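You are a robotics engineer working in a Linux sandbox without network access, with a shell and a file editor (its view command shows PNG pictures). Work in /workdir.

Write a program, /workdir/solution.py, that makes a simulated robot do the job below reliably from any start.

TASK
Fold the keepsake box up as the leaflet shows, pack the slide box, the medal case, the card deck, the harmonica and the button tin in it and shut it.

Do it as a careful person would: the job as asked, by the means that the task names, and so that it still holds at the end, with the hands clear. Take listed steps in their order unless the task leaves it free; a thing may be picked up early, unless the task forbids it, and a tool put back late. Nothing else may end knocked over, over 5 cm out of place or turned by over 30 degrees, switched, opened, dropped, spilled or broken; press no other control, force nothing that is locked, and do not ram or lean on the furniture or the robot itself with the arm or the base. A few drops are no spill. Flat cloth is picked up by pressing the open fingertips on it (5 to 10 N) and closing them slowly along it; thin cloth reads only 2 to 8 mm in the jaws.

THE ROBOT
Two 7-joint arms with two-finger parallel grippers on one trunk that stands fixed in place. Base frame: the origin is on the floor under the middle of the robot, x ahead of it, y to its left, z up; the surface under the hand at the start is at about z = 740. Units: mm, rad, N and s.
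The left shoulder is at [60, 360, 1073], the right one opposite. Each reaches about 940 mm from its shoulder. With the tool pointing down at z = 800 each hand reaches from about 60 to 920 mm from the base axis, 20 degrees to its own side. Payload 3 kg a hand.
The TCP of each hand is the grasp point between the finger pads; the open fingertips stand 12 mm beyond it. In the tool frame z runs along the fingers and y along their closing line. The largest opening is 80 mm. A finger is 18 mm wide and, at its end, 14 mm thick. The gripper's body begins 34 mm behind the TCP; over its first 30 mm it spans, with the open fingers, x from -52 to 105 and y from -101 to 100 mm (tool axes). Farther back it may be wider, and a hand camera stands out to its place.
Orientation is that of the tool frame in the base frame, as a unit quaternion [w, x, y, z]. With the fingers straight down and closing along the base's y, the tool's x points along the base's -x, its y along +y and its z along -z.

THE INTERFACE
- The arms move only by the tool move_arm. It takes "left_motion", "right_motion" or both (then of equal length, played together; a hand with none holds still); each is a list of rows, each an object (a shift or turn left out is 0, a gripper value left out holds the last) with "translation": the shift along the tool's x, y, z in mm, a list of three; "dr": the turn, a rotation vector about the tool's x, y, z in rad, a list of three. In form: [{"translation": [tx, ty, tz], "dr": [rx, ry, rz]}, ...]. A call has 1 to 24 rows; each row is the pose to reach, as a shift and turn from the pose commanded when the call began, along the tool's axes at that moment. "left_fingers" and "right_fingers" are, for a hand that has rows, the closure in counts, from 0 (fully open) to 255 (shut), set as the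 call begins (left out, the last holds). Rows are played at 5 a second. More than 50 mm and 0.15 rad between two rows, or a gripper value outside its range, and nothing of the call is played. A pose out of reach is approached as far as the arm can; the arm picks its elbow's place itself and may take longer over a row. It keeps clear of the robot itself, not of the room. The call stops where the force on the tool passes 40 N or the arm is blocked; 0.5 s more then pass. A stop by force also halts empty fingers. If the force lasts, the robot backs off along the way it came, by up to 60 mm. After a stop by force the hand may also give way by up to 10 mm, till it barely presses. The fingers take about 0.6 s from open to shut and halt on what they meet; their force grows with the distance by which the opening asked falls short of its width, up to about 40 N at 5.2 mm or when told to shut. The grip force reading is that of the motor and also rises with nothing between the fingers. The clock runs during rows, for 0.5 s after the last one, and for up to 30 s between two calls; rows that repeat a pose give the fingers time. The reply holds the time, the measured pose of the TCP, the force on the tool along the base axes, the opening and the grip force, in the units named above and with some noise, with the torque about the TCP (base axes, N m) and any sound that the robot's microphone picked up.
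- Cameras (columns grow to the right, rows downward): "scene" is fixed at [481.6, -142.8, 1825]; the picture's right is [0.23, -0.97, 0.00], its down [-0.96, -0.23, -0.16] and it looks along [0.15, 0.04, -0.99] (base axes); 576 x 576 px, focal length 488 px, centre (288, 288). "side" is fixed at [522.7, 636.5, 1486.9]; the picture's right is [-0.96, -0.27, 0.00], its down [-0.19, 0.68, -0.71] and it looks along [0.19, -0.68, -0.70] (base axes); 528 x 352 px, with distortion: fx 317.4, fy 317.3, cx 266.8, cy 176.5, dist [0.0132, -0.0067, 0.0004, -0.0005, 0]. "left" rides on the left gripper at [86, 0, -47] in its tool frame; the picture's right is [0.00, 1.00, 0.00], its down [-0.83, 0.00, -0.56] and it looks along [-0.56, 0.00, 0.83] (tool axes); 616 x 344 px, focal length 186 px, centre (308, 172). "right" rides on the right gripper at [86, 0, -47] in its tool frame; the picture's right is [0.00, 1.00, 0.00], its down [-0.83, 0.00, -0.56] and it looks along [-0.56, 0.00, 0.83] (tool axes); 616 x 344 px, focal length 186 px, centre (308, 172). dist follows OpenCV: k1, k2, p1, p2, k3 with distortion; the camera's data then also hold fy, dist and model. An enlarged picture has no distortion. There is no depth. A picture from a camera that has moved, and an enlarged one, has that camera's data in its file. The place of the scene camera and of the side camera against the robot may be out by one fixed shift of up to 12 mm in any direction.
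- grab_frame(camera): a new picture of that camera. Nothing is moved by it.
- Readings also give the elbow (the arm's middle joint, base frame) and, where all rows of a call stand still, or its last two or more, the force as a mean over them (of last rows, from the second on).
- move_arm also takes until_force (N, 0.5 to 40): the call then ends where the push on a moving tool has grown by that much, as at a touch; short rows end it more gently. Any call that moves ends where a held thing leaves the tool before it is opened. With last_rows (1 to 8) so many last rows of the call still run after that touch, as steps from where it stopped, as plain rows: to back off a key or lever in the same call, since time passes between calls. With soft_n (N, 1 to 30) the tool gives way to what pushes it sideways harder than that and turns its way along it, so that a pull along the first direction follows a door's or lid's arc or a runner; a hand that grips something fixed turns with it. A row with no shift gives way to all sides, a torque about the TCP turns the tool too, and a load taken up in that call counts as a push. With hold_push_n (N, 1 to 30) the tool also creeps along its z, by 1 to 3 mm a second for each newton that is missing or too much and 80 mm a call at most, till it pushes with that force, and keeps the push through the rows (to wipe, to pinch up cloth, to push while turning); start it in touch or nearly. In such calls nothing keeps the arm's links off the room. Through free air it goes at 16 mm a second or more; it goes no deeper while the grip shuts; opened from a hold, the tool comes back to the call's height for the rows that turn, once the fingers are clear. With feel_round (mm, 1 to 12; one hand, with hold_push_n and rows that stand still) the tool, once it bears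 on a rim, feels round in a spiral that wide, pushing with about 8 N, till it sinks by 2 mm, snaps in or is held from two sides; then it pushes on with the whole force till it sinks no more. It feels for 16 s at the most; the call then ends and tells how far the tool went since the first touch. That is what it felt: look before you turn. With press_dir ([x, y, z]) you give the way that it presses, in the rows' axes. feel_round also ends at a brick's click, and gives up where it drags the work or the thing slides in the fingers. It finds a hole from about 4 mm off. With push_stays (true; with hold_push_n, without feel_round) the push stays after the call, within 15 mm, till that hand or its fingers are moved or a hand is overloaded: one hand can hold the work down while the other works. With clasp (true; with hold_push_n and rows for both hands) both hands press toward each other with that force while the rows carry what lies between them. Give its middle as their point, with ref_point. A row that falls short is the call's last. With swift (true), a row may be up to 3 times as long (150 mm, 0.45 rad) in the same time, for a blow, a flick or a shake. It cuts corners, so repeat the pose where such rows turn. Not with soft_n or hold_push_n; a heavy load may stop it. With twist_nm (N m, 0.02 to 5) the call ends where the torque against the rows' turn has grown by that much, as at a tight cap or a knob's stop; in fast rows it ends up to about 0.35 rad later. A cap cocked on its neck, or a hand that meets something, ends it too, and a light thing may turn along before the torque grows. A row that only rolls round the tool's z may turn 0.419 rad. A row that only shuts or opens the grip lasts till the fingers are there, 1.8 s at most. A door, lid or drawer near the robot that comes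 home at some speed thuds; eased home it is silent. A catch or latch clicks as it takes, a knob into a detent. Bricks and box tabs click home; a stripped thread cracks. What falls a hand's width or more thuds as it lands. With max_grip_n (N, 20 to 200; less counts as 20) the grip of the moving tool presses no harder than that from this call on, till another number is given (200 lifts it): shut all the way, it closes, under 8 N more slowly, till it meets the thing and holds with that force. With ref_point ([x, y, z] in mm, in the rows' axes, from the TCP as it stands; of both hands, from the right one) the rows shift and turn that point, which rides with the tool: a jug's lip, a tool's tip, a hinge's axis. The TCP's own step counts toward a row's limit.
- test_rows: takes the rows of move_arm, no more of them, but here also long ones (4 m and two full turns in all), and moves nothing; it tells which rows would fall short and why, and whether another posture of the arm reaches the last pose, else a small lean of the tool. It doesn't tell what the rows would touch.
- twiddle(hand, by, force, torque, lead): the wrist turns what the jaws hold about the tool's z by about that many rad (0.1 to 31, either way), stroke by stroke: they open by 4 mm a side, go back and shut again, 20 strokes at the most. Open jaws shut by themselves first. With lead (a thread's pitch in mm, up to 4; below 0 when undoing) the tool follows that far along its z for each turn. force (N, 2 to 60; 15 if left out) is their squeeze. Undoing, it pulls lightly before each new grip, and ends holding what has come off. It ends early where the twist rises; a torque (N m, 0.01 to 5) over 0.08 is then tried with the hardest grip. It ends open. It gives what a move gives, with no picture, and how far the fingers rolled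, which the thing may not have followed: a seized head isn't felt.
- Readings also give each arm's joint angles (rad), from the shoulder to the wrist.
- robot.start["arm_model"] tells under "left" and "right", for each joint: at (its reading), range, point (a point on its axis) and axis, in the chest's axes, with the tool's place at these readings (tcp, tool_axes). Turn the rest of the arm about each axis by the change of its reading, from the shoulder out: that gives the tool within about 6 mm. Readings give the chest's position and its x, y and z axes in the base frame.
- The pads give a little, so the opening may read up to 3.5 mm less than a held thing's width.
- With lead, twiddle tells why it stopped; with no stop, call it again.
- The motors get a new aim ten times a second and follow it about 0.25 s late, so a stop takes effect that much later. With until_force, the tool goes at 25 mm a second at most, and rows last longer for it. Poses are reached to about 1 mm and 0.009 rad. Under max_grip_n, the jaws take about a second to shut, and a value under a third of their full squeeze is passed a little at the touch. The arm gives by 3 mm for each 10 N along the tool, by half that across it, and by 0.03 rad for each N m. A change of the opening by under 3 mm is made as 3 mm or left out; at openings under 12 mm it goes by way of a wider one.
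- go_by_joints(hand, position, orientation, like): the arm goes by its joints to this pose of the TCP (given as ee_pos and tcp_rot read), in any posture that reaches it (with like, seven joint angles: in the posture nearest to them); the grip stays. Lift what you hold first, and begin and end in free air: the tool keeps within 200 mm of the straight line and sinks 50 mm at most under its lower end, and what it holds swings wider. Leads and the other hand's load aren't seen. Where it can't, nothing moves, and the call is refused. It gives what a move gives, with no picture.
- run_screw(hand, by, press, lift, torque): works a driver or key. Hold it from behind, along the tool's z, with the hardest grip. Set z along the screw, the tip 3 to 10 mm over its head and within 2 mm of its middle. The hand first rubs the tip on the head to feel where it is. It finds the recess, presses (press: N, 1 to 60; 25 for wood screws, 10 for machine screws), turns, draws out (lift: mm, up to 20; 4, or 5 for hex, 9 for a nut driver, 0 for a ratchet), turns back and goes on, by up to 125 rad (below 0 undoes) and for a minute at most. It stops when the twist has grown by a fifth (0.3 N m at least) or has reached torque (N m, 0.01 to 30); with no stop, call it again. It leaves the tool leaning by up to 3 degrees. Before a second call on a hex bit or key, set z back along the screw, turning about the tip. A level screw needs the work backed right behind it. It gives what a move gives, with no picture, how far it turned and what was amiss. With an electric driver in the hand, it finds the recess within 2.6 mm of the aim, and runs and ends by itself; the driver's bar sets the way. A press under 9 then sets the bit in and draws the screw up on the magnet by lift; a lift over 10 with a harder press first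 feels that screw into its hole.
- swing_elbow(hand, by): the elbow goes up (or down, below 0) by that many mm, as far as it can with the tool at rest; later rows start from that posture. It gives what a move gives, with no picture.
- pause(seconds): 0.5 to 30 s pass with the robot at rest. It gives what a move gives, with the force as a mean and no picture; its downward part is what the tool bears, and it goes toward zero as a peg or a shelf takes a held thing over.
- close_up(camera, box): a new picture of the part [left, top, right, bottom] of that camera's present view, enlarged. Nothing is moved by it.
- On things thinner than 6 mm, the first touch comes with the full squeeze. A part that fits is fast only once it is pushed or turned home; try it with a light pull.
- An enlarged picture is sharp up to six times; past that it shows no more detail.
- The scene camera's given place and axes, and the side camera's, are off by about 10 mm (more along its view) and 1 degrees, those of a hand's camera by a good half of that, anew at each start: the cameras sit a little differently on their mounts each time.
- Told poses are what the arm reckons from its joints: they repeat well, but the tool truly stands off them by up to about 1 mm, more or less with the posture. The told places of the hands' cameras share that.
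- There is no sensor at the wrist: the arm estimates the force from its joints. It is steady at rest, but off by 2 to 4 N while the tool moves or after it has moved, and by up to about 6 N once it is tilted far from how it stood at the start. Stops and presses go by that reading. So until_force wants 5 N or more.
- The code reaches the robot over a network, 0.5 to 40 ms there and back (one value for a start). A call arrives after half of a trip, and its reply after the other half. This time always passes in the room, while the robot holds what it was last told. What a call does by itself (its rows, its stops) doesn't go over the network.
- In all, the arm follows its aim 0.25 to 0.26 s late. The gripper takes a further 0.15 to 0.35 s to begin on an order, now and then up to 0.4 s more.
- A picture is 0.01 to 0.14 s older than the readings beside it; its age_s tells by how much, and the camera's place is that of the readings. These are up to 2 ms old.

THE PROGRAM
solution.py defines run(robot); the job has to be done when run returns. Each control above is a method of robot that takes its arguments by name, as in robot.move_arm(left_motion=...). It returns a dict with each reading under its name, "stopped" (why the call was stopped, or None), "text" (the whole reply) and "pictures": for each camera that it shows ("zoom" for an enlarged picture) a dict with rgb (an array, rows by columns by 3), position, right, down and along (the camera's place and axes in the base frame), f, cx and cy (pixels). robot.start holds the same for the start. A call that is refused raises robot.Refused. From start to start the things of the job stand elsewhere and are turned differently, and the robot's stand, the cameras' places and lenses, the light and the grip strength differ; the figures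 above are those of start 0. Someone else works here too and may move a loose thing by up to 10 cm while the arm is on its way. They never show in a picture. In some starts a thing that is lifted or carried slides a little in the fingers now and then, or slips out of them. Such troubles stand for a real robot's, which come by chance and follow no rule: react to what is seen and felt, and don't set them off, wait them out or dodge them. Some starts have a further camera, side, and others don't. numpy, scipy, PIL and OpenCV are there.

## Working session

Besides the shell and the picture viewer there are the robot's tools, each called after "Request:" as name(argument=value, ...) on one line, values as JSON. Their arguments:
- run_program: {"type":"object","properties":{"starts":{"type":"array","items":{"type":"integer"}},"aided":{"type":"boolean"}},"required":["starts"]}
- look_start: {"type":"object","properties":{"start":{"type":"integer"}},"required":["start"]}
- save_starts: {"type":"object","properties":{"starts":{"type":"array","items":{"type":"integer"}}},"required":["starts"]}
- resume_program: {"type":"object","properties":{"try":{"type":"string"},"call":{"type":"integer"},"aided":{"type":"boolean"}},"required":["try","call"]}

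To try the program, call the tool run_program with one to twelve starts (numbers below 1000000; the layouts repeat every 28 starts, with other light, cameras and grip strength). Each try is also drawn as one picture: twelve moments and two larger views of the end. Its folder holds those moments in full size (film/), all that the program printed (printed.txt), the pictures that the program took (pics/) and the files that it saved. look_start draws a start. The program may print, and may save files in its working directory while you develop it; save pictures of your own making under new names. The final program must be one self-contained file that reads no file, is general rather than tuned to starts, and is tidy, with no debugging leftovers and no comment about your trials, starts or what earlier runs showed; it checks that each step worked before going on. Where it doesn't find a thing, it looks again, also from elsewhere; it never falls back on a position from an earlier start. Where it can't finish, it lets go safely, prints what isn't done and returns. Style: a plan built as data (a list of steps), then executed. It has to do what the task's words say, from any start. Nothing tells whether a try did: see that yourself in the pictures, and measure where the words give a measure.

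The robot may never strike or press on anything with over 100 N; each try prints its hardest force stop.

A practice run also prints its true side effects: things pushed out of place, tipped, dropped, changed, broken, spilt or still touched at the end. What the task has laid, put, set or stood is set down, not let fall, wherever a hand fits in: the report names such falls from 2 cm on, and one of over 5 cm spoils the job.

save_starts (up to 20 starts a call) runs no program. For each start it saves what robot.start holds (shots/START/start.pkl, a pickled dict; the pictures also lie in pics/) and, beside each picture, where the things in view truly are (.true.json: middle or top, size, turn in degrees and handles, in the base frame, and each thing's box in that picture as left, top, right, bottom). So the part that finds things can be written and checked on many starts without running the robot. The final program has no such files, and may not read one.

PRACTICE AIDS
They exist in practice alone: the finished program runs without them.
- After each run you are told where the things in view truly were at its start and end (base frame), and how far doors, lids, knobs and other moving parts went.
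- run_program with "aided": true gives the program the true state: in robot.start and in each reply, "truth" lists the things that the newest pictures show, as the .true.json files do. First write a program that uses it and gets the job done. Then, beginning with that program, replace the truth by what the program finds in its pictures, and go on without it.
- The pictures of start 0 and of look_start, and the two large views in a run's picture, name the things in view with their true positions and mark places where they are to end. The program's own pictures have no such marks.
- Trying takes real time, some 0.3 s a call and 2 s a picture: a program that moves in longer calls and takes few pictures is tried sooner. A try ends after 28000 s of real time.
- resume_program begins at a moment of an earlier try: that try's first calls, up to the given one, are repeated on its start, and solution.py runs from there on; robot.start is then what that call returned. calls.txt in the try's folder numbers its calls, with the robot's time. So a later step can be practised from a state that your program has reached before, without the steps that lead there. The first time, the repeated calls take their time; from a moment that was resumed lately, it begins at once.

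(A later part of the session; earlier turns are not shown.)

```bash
                arms.pause(4)
                arms.move('right', [pose(75), pose(62)], step=5)
                blank['front wall'], blank['inner wall'] = 48, 35
            arms.grip('right', 40, max_grip_n=200)
            arms.rise('right', 60)
        raise GiveUp('the front wall does not stay up')

    def roll_pose(self, wall, roll, radius, lean):
        """The pose and gap at which the inner finger has rolled the inner wall over by roll."""
        slope = wall + roll
        contact = ([0, HALF_CARD] + 51.1 * along_front(wall) + 6.5 * along_front(wall + roll * (0.15 + roll / 514))
                   + radius * along_front(slope) + HALF_CARD * along_front(slope - 90))
        if slope < 180 - lean:
            contact += FINGER * (along_front(slope) - along_front(180 - lean))
        gap = min(52, (contact[0] + HALF_CARD) / unit(lean)[0]) if roll > 70 else 52
        point = self.blank.point(0, contact[0] - 106.5, contact[1])
        return tip_pose(point, self.blank.axes @ rx(lean) @ DOWN, y=gap / 2), gap

    def lock_front(self):
        """Roll the inner wall over the ears, and press its tabs into their slots."""
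        arms, blank = self.arms, self.blank
        path = ((50, 45, 30, 32), (70, 46, 30, 32), (86, 48, 30, 32), (88, 62, 28.5, 32), (89, 76, 28, 32),
                (89, 90, 28, 32), (89, 105, 28, 24), (89, 120, 28, 16), (90, 135, 29, 9), (90, 143, 30, 6),
                (90, 150, 31, 3), (90, 156, 32, 0), (90, 162, 32, 0), (90, 168, 33, 0), (90, 174, 33, 0),
                (90, 180, 33, 0))
        for attempt in range(4):
            if not self.holder:
                self.raise_front()
            pose, gap = self.roll_pose(25, 45, 30, 32)
            arms.move('right', [(pose[0] + blank.axes @ [0, -20, 70], pose[1]), pose], gap)
            zero, clicks = arms.force('right'), arms.clicks
            for stage in path:
                pose, gap = self.roll_pose(*stage)
                arms.move('right', [pose], gap, step=5, swing=3.5)
            self.seat_tabs(zero)
            arms.rise('right', 70)
            blank['front wall'], blank['wall top'], blank['inner wall'] = 89, 87, 93
            self.look('right', lambda: [self.hover(0, -240, 100), self.hover(0, -140, 130)], {'front wall': (30, 94)})
            if blank['front wall'] > 82 and arms.clicks > clicks:
                self.release()
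                return
        raise GiveUp('the tabs of the front wall do not catch')

    def seat_tabs(self, zero):
        """Astride the double wall, press its top down with the palm till the tabs click home."""
        arms = self.arms
        clicks = arms.clicks

        def palm(gap, force, dwell):
            arms.move('right', [self.hover(0, -103.2, 19)] * 4, gap, step=4)
            arms.move('right', [self.hover(0, -103.2, 12)], step=4)
            arms.bear('right', zero + force * UP, limit=3)
            arms.pause(dwell)

        for attempt in range(3):
            palm(13.5, 29, 3)
            palm(10, 30, 1)
            palm(30, 32, 3)
            if arms.clicks > clicks + 1:
                break
        arms.move('right', [self.hover(0, -103.2, 19)], step=4)

    # ---- packing

    def is_packed(self, name):
        corners = self.blank.local(body(name, self.places[name]))
        return bool((abs(corners[:, :2]) < 104).all())

    def pack(self, name):
        """Lay a keepsake in its place in the box."""
        arms, blank = self.arms, self.blank
        x, y, yaw = THINGS[name].spot
        for _ in range(6):
            hand = self.approach(name)
            if not self.take(hand, name):
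                continue

            def pose(height=0.0):
                return self.hover(x, y, 12 + height, -yaw * SIDE[hand])

            arms.shift(hand, 15 * UP, step=8)
            self.look(hand, lambda: [pose(60)])
            if not self.holds(hand, name):
                self.held = None
                self.seek(name)
                continue
            arms.move(hand, [pose(58)])
            if not self.lower(hand, name, pose()):
                raise Stopped(f'the {name} does not go down in the box')
            self.places[name] = np.append(blank.point(x, y)[:2], blank.yaw + yaw)
            if not self.sight(name, [self.view(hand)], lambda spot: self.floor_at(spot) > 0, 3.0):
                self.seek(name)
            if self.is_packed(name):
                return
        raise GiveUp(f'the {name} is not in the box')

    # ---- the lid

    def turn_tray_to_lid(self):
        """Draw the box along by its front wall, to where both hands reach the lid."""
        arms, blank = self.arms, self.blank
        self.work.state[:3] = max(620.0, self.edge + 95), -205.0, 0.0
        arms.park('left')
        for _ in range(4):
            self.look('right', lambda: [self.hover(0, -103.2, 120)], gap=34)
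            if max(np.linalg.norm(blank.point(0, y) - self.work.point(0, y)) for y in (-100, 350)) < 15:
                return
            arms.move('right', [self.hover(0, -103.2, 70), self.hover(0, -103.2, 38)])
            arms.grip('right', 0, rows=6, max_grip_n=20)
            if 6 < arms.gap('right') < 13:
                blank.state[:3] = self.work.state[:3]
                arms.move('right', [self.hover(0, -103.2, 38)], step=12, swing=2)
            arms.grip('right', 34, max_grip_n=200)
            arms.rise('right', 60)
        raise GiveUp('the box cannot be drawn along')

    def lid_point(self, back, lid, length):
        """The point (y, z) that lies at length along the lid."""
        return [106.5, HALF_CARD] + 51.1 * unit(back) + length * unit(back + lid)

    def backing(self, x, y, z, lean):
        """The left hand's pose for leaning its shut fingers on the box from behind."""
        return tip_pose(self.blank.point(x, y, z), self.blank.axes @ rx(-lean) @ rz(-90) @ DOWN, x=-HALF_FINGER)

    def raise_lid(self):
        """Stand the back wall and the lid up, with the flap as a handle, and back them with the left hand."""
        arms, blank = self.arms, self.blank
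        arms.park('left')
        self.look('right', lambda: [self.hover(-60, 200, 130, 30)], {'flap': (30, 110)}, gap=50)
        low = blank['back wall'] + blank['lid']
        slope = low + blank['flap'] - 75

        def pose(back, out=0.0):
            lean = slope + (50 - slope) * (back - low) / (88 - low)
            y, z = self.lid_point(back, 10 * min(1, (back - low) / 25), 203.5) + (30 + out) * unit(90 + lean)
            return blank.point(-30, y, z), blank.axes @ rx(lean) @ ry(-15) @ DOWN

        arms.move('right', [pose(low, 70), pose(low)])
        arms.grip('right', 0, rows=6, max_grip_n=20)
        if not 1 < arms.gap('right') < 7:
            raise Stopped('the flap is not in the fingers')
        arms.move('right', [pose(back) for back in np.linspace(low, 88, 16)[1:]], step=12)
        arms.move('left', [self.backing(-65, 220, 130, 55)], gap=0)
        arms.move('left', [self.backing(-65, 120, 112, 55), self.backing(-65, 102.5, 112, 55)], step=12)
        arms.pause(2)
        arms.grip('right', 60, max_grip_n=200)
        arms.move('right', [pose(88, 55)], gap=80)
        blank['back wall'], blank['lid'], blank['flap'] = 87, 10, 45

    def straddle(self, lid, flap, back=45.0, gap=None, lean=None):
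        """The right hand's pose and gap with one fingertip on the lid and the other on the flap."""
        on_lid = self.lid_point(88, lid, 203 - back) + HALF_CARD * unit(lid - 2)
        on_flap = self.lid_point(88, lid, 203) + 22 * unit(88 + lid + flap) + HALF_CARD * unit(lid + flap - 2)
        gap = gap or float(np.linalg.norm(on_lid - on_flap))
        lean = heading(on_lid - on_flap) if lean is None else lean
        return tip_pose(self.blank.point(35, *on_lid), self.blank.axes @ rx(lean) @ DOWN, y=gap / 2), gap

    def shut_lid(self):
        """Bring the lid down, tuck its flap in behind the front wall and press it flush."""
        arms, blank = self.arms, self.blank
        start, _ = self.straddle(1, 105, 18, 80, -8)
        arms.move('right', [raised(start, 70)])
        arms.move('right', [start] + [self.straddle(lid, 105, 18 + lid / 5, 80, -8)[0] for lid in (8, 16, 24, 32)], step=12)
        arms.move('left', [self.backing(-65, 122, 112, 55), self.backing(30, 122, 40, 35),
                           self.backing(30, 109.3, 40, 35)], step=12)
        arms.move('right', [self.straddle(lid, 105, 25, 80, -10)[0] for lid in (40, 48, 56, 62, 68, 73)], step=12)
        for lid, flap in ((73, 15), (73, 35), (73, 55), (73, 75), (73, 92), (74, 112), (78, 110), (81, 106), (83, 101)):
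            pose, gap = self.straddle(lid, flap)
            arms.move('right', [pose] * 2, gap, step=10, swing=3.5)
        pose, gap = self.straddle(83, 101, gap=gap + 8)
        arms.move('right', [pose] * 3, gap)
        arms.rise('right', 45)
        arms.move('right', [self.hover(0, -60, 125)], gap=0)
        arms.move('right', [self.hover(0, -60, 85)])
        arms.touch('right', self.hover(0, -60, 53), 14)
        arms.pause(4)
        arms.rise('right', 60)
        arms.shift('left', blank.axes @ [0, 60, 0])
        arms.park('left')
        blank['back wall'], blank['lid'], blank['flap'] = 88, 92, 87
        self.look('right', lambda: [self.hover(-110, 0, 120)], {'lid': (40, 96)})
        if blank['back wall'] + blank['lid'] < 177:
            raise GiveUp('the lid does not stay shut')

    def let_go(self):
        """Put down what is held, open the fingers and take both hands clear."""
        arms = self.arms
        for hand in HANDS:
            try:
                if self.held and self.held[0] == hand and self.holds(hand, self.held[1]):
                    name = self.held[1]
                    self.put_down(hand, name, self.places[name], clearance=62)
                if arms.gap(hand) > 1:
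                    arms.grip(hand, min(80, arms.gap(hand) + 12), max_grip_n=200)
                arms.lift(hand, 130)
            except (Stopped, GiveUp):
                continue
        self.held = self.holder = None

    def stand_clear(self):
        for hand in HANDS:
            self.arms.park(hand)


PLAN = [
    ('find the blank', Job.find_blank),
    ('tune the left camera', Job.tune_camera, 'left'),
    ('tune the right camera', Job.tune_camera, 'right'),
    ('find the keepsakes', Job.survey),
    ('make room', Job.clear_way),
    ('slide the blank into reach', Job.settle),
    ('raise the far side wall', Job.raise_panel, 'right', 'far side', 73, 62),
    ('raise the near side wall', Job.raise_panel, 'right', 'near side', 73, 62),
    ('crease the side walls upright', Job.crease_sides),
    ('fold the back ears in', Job.fold_ears, 'back', 88),
    ('fold the front ears in', Job.fold_ears, 'front', 85),
    ('crease the inner wall', Job.raise_panel, 'right', 'inner wall', 72, 58),
    ('raise the front wall', Job.raise_front),
    ('roll the inner wall into its slots', Job.lock_front),
    ('raise the far wing', Job.raise_panel, 'left', 'far wing', 97, 91),
    ('raise the near wing', Job.raise_panel, 'left', 'near wing', 97, 91),
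    ('raise the flap', Job.raise_panel, 'left', 'flap', 58, 48),
    *[(f'pack the {name}', Job.pack, name) for name in THINGS],
    ('draw the box along', Job.turn_tray_to_lid),
    ('raise the back wall and the lid', Job.raise_lid),
    ('shut the lid', Job.shut_lid),
    ('take the hands clear', Job.stand_clear),
]


def carry_out(job, action, arguments, tries=3):
    """Do one step; where a move of it is stopped, let go and begin it anew."""
    for _ in range(tries):
        try:
            return action(job, *arguments)
        except Stopped as stop:
            why = stop
            job.let_go()
    raise GiveUp(why)


def run(robot):
    job = Job(robot)
    for number, (_, action, *arguments) in enumerate(PLAN):
        try:
            carry_out(job, action, arguments)
        except (GiveUp, robot.Refused) as why:
            job.let_go()
            print(f'Gave up: {why}. Not done: ' + '; '.join(step[0] for step in PLAN[number:]))
            return
    print('The box is folded, packed and shut.')
E
```

```text
(no output)
```

```bash
cd /workdir; ls; wc -l src/*.py
```

```text
__pycache__
dev
pics
runs
shots
solution.py
src
start0
tmp
  238 src/a_base.py
  123 src/b_model.py
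  239 src/c_vision.py
  106 src/d_things.py
  156 src/e_pinch.py
  355 src/f_job.py
  402 src/g_fold.py
 1619 total
```

```bash
cd /workdir; cat src/a_base.py src/b_model.py
```

```text
"""Fold the keepsake box, pack the five keepsakes in it and shut it.

Lengths are in mm, angles in degrees, forces in N. All is worked out for a blank whose lid
lies to the robot's left; for one that lies the other way round, the room is mirrored.

The blank's own frame has its origin on the table under the middle of the base, x across the
blank (away from the robot) and y along it, from the front wall to the lid.
"""
from collections import namedtuple

import cv2
import numpy as np
from scipy.spatial.transform import Rotation

TABLE = 740.0
HANDS = ('left', 'right')
OTHER = {'left': 'right', 'right': 'left'}
SIDE = {'left': 1, 'right': -1}
SHOULDER = {hand: np.array([60.0, 360.0 * SIDE[hand], 1073.0]) for hand in HANDS}
REACH = 775.0                       # from the shoulder, in plan, with the fingers on the table
DOWN = np.diag([-1.0, 1.0, -1.0])   # fingers down, closing along y, camera toward the robot
UP = np.array([0.0, 0.0, 1.0])
TIP = 11.7                          # the fingertips' end, beyond the TCP
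FINGER = 13.5                       # a fingertip's thickness
HALF_FINGER = 8.75                  # half its width


class Stopped(Exception):
    """A move ended short of its goal."""


class GiveUp(Exception):
    """A step could not be done."""


def turn(axis, angle):
    """The rotation by angle about a unit axis."""
    x, y, z = axis
    cross = np.array([[0, -z, y], [z, 0, -x], [-y, x, 0]], float)
    angle = np.radians(angle)
    return np.eye(3) + np.sin(angle) * cross + (1 - np.cos(angle)) * cross @ cross


def rx(angle):
    return turn((1, 0, 0), angle)


def ry(angle):
    return turn((0, 1, 0), angle)


def rz(angle):
    return turn((0, 0, 1), angle)


def unit(angle):
    return np.array([np.cos(np.radians(angle)), np.sin(np.radians(angle))])


def heading(vector):
    return float(np.degrees(np.arctan2(vector[1], vector[0])))


def wrap(angle, period=360.0):
    return (angle + period / 2) % period - period / 2


def reach(hand, point):
    return float(np.linalg.norm((np.asarray(point)[:2] - SHOULDER[hand][:2])))


def tip_pose(point, rotation, x=0.0, y=0.0):
    """The pose that brings the point (x, y) of the plane of the fingertips to point."""
    return np.asarray(point, float) - rotation @ [x, y, TIP], rotation


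def raised(pose, height):
    return pose[0] + UP * height, pose[1]


# ---------------------------------------------------------------------------------- the arms

class Arms:
    """Moves the hands to poses (position, rotation) given in the base frame."""

    def __init__(self, robot):
        self.robot = robot
        self.reply = robot.start
        self.flip = np.eye(3)
        self.name = {hand: hand for hand in HANDS}
        self.aim = {hand: self.pose(hand) for hand in HANDS}
        self.clicks = 0

    def mirror(self):
        """From now on, see the room mirrored left to right."""
        self.flip = np.diag([1.0, -1.0, 1.0])
        self.name = OTHER
        old = self.aim
        self.aim = {OTHER[hand]: (self.flip @ p, self.flip @ r @ self.flip) for hand, (p, r) in old.items()}

    def read(self, hand, what):
        return self.reply[f'{self.name[hand]}_{what}']

    def pose(self, hand):
        w, x, y, z = self.read(hand, 'tcp_rot')
        rotation = Rotation.from_quat([x, y, z, w]).as_matrix()
        return self.flip @ self.read(hand, 'ee_pos'), self.flip @ rotation @ self.flip

    def force(self, hand):
        return self.flip @ self.read(hand, 'contact_force')

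    def gap(self, hand):
        return self.read(hand, 'finger_gap')

    def call(self, control, **options):
        self.reply = getattr(self.robot, control)(**options)
        self.clicks += str(self.reply.get('heard', '')).count('click')

    def pause(self, seconds):
        self.call('pause', seconds=seconds)

    def picture(self, hand):
        """A picture from the hand at rest in free air."""
        self.pause(0.5)
        self.aim[hand] = self.pose(hand)
        return self.robot.grab_frame(camera=self.name[hand])['pictures'][self.name[hand]]

    def play(self, hand, poses, gap=None, **options):
        """One call of move_arm, with a row for each pose."""
        name = self.name[hand]
        if gap is not None:
            options[f'{name}_fingers'] = int(round(255 * (1 - np.clip(gap, 0, 80) / 80)))
        for _ in range(4):
            origin, axes = self.aim[hand]
            rows = [{'translation': (self.flip @ axes.T @ (p - origin)).tolist(),
                     'dr': Rotation.from_matrix(self.flip @ axes.T @ r @ self.flip).as_rotvec().tolist()}
                    for p, r in poses]
            self.call('move_arm', **{f'{name}_motion': rows}, **options)
            why = self.reply['stopped']
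            if not why and any(key.startswith(name) and 'out of reach' in key for key in self.reply):
                why = 'out of reach'
            if not why:
                self.aim[hand] = poses[-1]
                return
            here = self.aim[hand] = self.pose(hand)
            if 'held thing left' not in why:
                break
            nearest = np.argmin([np.linalg.norm(p - here[0]) + 100 * np.linalg.norm(r - here[1]) for p, r in poses])
            poses = poses[nearest:]
        raise Stopped(why)

    def move(self, hand, poses, gap=None, step=40.0, swing=7.5, **options):
        """Go through the poses in straight lines, in rows of at most step mm and swing degrees."""
        rows = []
        p0, r0 = self.aim[hand]
        for p, r in poses:
            spin = Rotation.from_matrix(r0.T @ r).as_rotvec()
            span = max(np.linalg.norm(p - p0) / step, np.degrees(np.linalg.norm(spin)) / swing)
            count = max(1, int(np.ceil(span - 1e-6)))
            for part in np.arange(1, count + 1) / count:
                rows.append((p0 + (p - p0) * part, r0 @ Rotation.from_rotvec(spin * part).as_matrix()))
            p0, r0 = p, r
        for first in range(0, len(rows), 24):
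            self.play(hand, rows[first:first + 24], gap, **options)

    def shift(self, hand, offset, gap=None, **options):
        p, r = self.aim[hand]
        self.move(hand, [(p + offset, r)], gap, **options)

    def grip(self, hand, gap, rows=4, **options):
        self.play(hand, [self.aim[hand]] * rows, gap, **options)

    def touch(self, hand, pose, force=7):
        """Go slowly to pose; True if the hand met something on the way."""
        try:
            self.move(hand, [pose], step=5, until_force=force)
        except Stopped:
            return True
        return False

    def inward(self, hand):
        way = (SHOULDER[hand] - self.aim[hand][0]) * [1, 1, 0]
        return way / np.linalg.norm(way)

    def trim(self, hand, wanted, limit):
        """The shift that brings the force on the tool toward wanted, given how the arm yields."""
        shift = (self.force(hand) - wanted) * [0.13, 0.13, 0.3]
        shift -= 0.22 * shift[2] * self.inward(hand)
        return shift * min(1.0, limit / (np.linalg.norm(shift) + 1e-9))

    def bear(self, hand, wanted, limit=3.5, steps=12):
        """Sink in small steps till the force on the tool is as wanted."""
        for _ in range(steps):
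            if self.force(hand)[2] > wanted[2] - 2:
                return
            self.shift(hand, self.trim(hand, wanted, limit))

    def keep_pressing(self, hand, force):
        """Press down on what lies just under the fingertips, till the hand is moved again."""
        way = 0.15 * self.inward(hand) - UP
        way = self.flip @ self.aim[hand][1].T @ way / np.linalg.norm(way)
        self.play(hand, [self.aim[hand]] * 8, hold_push_n=force, press_dir=way.tolist(), push_stays=True)

    def rise(self, hand, height, gap=None):
        """Go straight up out of a contact."""
        self.shift(hand, UP * height, gap)
        self.aim[hand] = self.pose(hand)

    def lift(self, hand, height, gap=None):
        """Rise till the TCP is at least height above the table."""
        rise = TABLE + height - self.aim[hand][0][2]
        if rise > 1:
            self.shift(hand, UP * rise, gap)

    def travel(self, hand, pose, gap=None, height=105.0):
        """Go to pose over the top of everything, turning the wrist by way of its middle."""
        p0, r0 = self.aim[hand]
        p1, r1 = pose
        way = []
        if p0[2] < TABLE + height - 1:
            self.lift(hand, height)
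            p0 = self.aim[hand][0]
        above = np.append(p1[:2], max(p1[2], TABLE + height))
        start, end = heading(-r0[:, 0]), heading(-r1[:, 0])
        if abs(end - start) > 130:
            way.append(((p0 + above) / 2, rz((start + end) / 2) @ DOWN))
        way.append((above, r1))
        if above[2] > p1[2]:
            way.append(pose)
        self.move(hand, way, gap)

    def park(self, hand):
        """Wait to the side, where the other arm has room."""
        pose = np.array([450.0, 520.0 * SIDE[hand], TABLE + 220]), DOWN
        if np.linalg.norm(self.aim[hand][0] - pose[0]) > 5:
            self.travel(hand, pose, height=130)


# --------------------------------------------------------------------------------- the blank

Panel = namedtuple('Panel', 'parent hinge out length outline')


def both_halves(half):
    return half + [(-x, y) for x, y in reversed(half)]


def cut_blank():
    """The panels of the flat blank, each after the one that it hangs on."""
    def strip(parent, start, end, half_width):
        outline = both_halves([(half_width, start), (half_width, end)])
        return Panel(parent, (0, start), (0, np.sign(end)), abs(end - start), outline)

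    panels = {
        'base': Panel(None, None, None, None, both_halves([(101.6, -106.5), (101.6, 106.5)])),
        'front wall': strip('base', -106.5, -157.6, 100.6),
        'wall top': strip('front wall', -157.6, -164.1, 97.0),
        'inner wall': Panel('wall top', (0, -164.1), (0, -1), 47.9, both_halves([(96.5, -164.1), (92.5, -212.0)])),
        'back wall': strip('base', 106.5, 157.6, 100.6),
        'lid': strip('back wall', 157.6, 360.5, 97.0),
        'flap': Panel('lid', (0, 360.5), (0, 1), 42.5, both_halves([(91.0, 360.5), (91.0, 385.0), (79.0, 403.0)])),
    }
    for name, s in (('near', -1), ('far', 1)):
        side = [(101.6, -103.2), (153.0, -103.2), (153.0, 103.2), (101.6, 103.2)]
        panels[f'{name} side'] = Panel('base', (s * 101.6, 0), (s, 0), 51.4, [(s * x, y) for x, y in side])
        for end, e in (('front', -1), ('back', 1)):
            ear = [(104.1, 103.2), (150.3, 103.2), (150.3, 141.2), (139.8, 160.2), (104.1, 160.2)]
            panels[f'{name} {end} ear'] = Panel(f'{name} side', (s * 127, e * 103.2), (0, e), 57.0,
                                                [(s * x, e * y) for x, y in ear])
        wing = [(97.0, 164.0), (114.0, 172.0), (130.0, 189.0), (140.0, 211.0), (140.0, 337.5), (97.0, 353.0)]
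        panels[f'{name} wing'] = Panel('lid', (s * 97, 240), (s, 0), 43.0, [(s * x, y) for x, y in wing])
    return panels


PANELS = cut_blank()
HINGES = [name for name, panel in PANELS.items() if panel.parent]
INDEX = {name: 3 + i for i, name in enumerate(HINGES)}     # a state is x, y, yaw and the hinges' angles
HALF_CARD = 1.5


def rim(outline, spacing=9.0):
    """Points round a panel's outline, the outline's direction at each, and which are corners."""
    corners = np.array([(x, y, 0.0) for x, y in outline])
    points, ways, is_corner = [], [], []
    for a, b in zip(corners, np.roll(corners, -1, axis=0)):
        length = np.linalg.norm(b - a)
        count = max(2, int(round(length / spacing)))
        points += [a + (b - a) * i / count for i in range(count)]
        ways += [(b - a) / length] * count
        is_corner += [True] + [False] * (count - 1)
    return np.array(points), np.array(ways), np.array(is_corner)


RIMS = [rim(panel.outline) for panel in PANELS.values()]
RIM_PANEL = np.concatenate([np.full(len(r[0]), i) for i, r in enumerate(RIMS)])
RIM_POINT, RIM_WAY, RIM_CORNER = (np.concatenate(part) for part in zip(*RIMS))
RIM_PARTS = [np.flatnonzero(RIM_PANEL == i) for i in range(len(PANELS))]


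def unfold(state):
    """Where each panel lies: its rotation and its offset, as two arrays."""
    placed = {'base': (rz(state[2]), np.array([state[0], state[1], TABLE + HALF_CARD]))}
    for name in HINGES:
        panel = PANELS[name]
        rotation, offset = placed[panel.parent]
        angle = state[INDEX[name]]
        if angle:
            fold = turn((panel.out[1], -panel.out[0], 0), angle)
            hinge = np.array([*panel.hinge, 0.0])
            rotation, offset = rotation @ fold, offset + rotation @ (hinge - fold @ hinge)
        placed[name] = rotation, offset
    return tuple(np.array(part) for part in zip(*placed.values()))


def place(frames, points, panels):
    rotations, offsets = frames
    return np.einsum('nij,nj->ni', rotations[panels], points) + offsets[panels]


def faces(state):
    """The rim points of the card's lower and upper faces."""
    frames = unfold(state)
    middle = place(frames, RIM_POINT, RIM_PANEL)
    normal = HALF_CARD * frames[0][RIM_PANEL, :, 2]
    return np.stack([middle - normal, middle + normal])


def distance_to_blank(points, pose):
    """The least distance, in plan, from the points to a flat blank at pose."""
    local = (points - pose[:2]) @ rz(pose[2])[:2, :2]
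    return min(np.linalg.norm(np.maximum(abs(local - middle) - half, 0), axis=1).min()
               for middle, half in (((0, 0), (153, 160)), ((0, 257), (140, 93)), ((0, 93.5), (97, 309.5))))


class Blank:
    """What is known of the blank: where it lies and how far each crease is bent."""

    def __init__(self):
        self.state = np.zeros(3 + len(HINGES))

    def __getitem__(self, hinge):
        return float(self.state[INDEX[hinge]])

    def __setitem__(self, hinge, angle):
        self.state[INDEX[hinge]] = angle

    @property
    def yaw(self):
        return float(self.state[2])

    @property
    def axes(self):
        return rz(self.yaw)

    def point(self, x, y, z=0.0):
        return np.array([self.state[0], self.state[1], TABLE]) + self.axes @ [x, y, z]

    def local(self, points):
        return (points - self.point(0, 0)) @ self.axes
```

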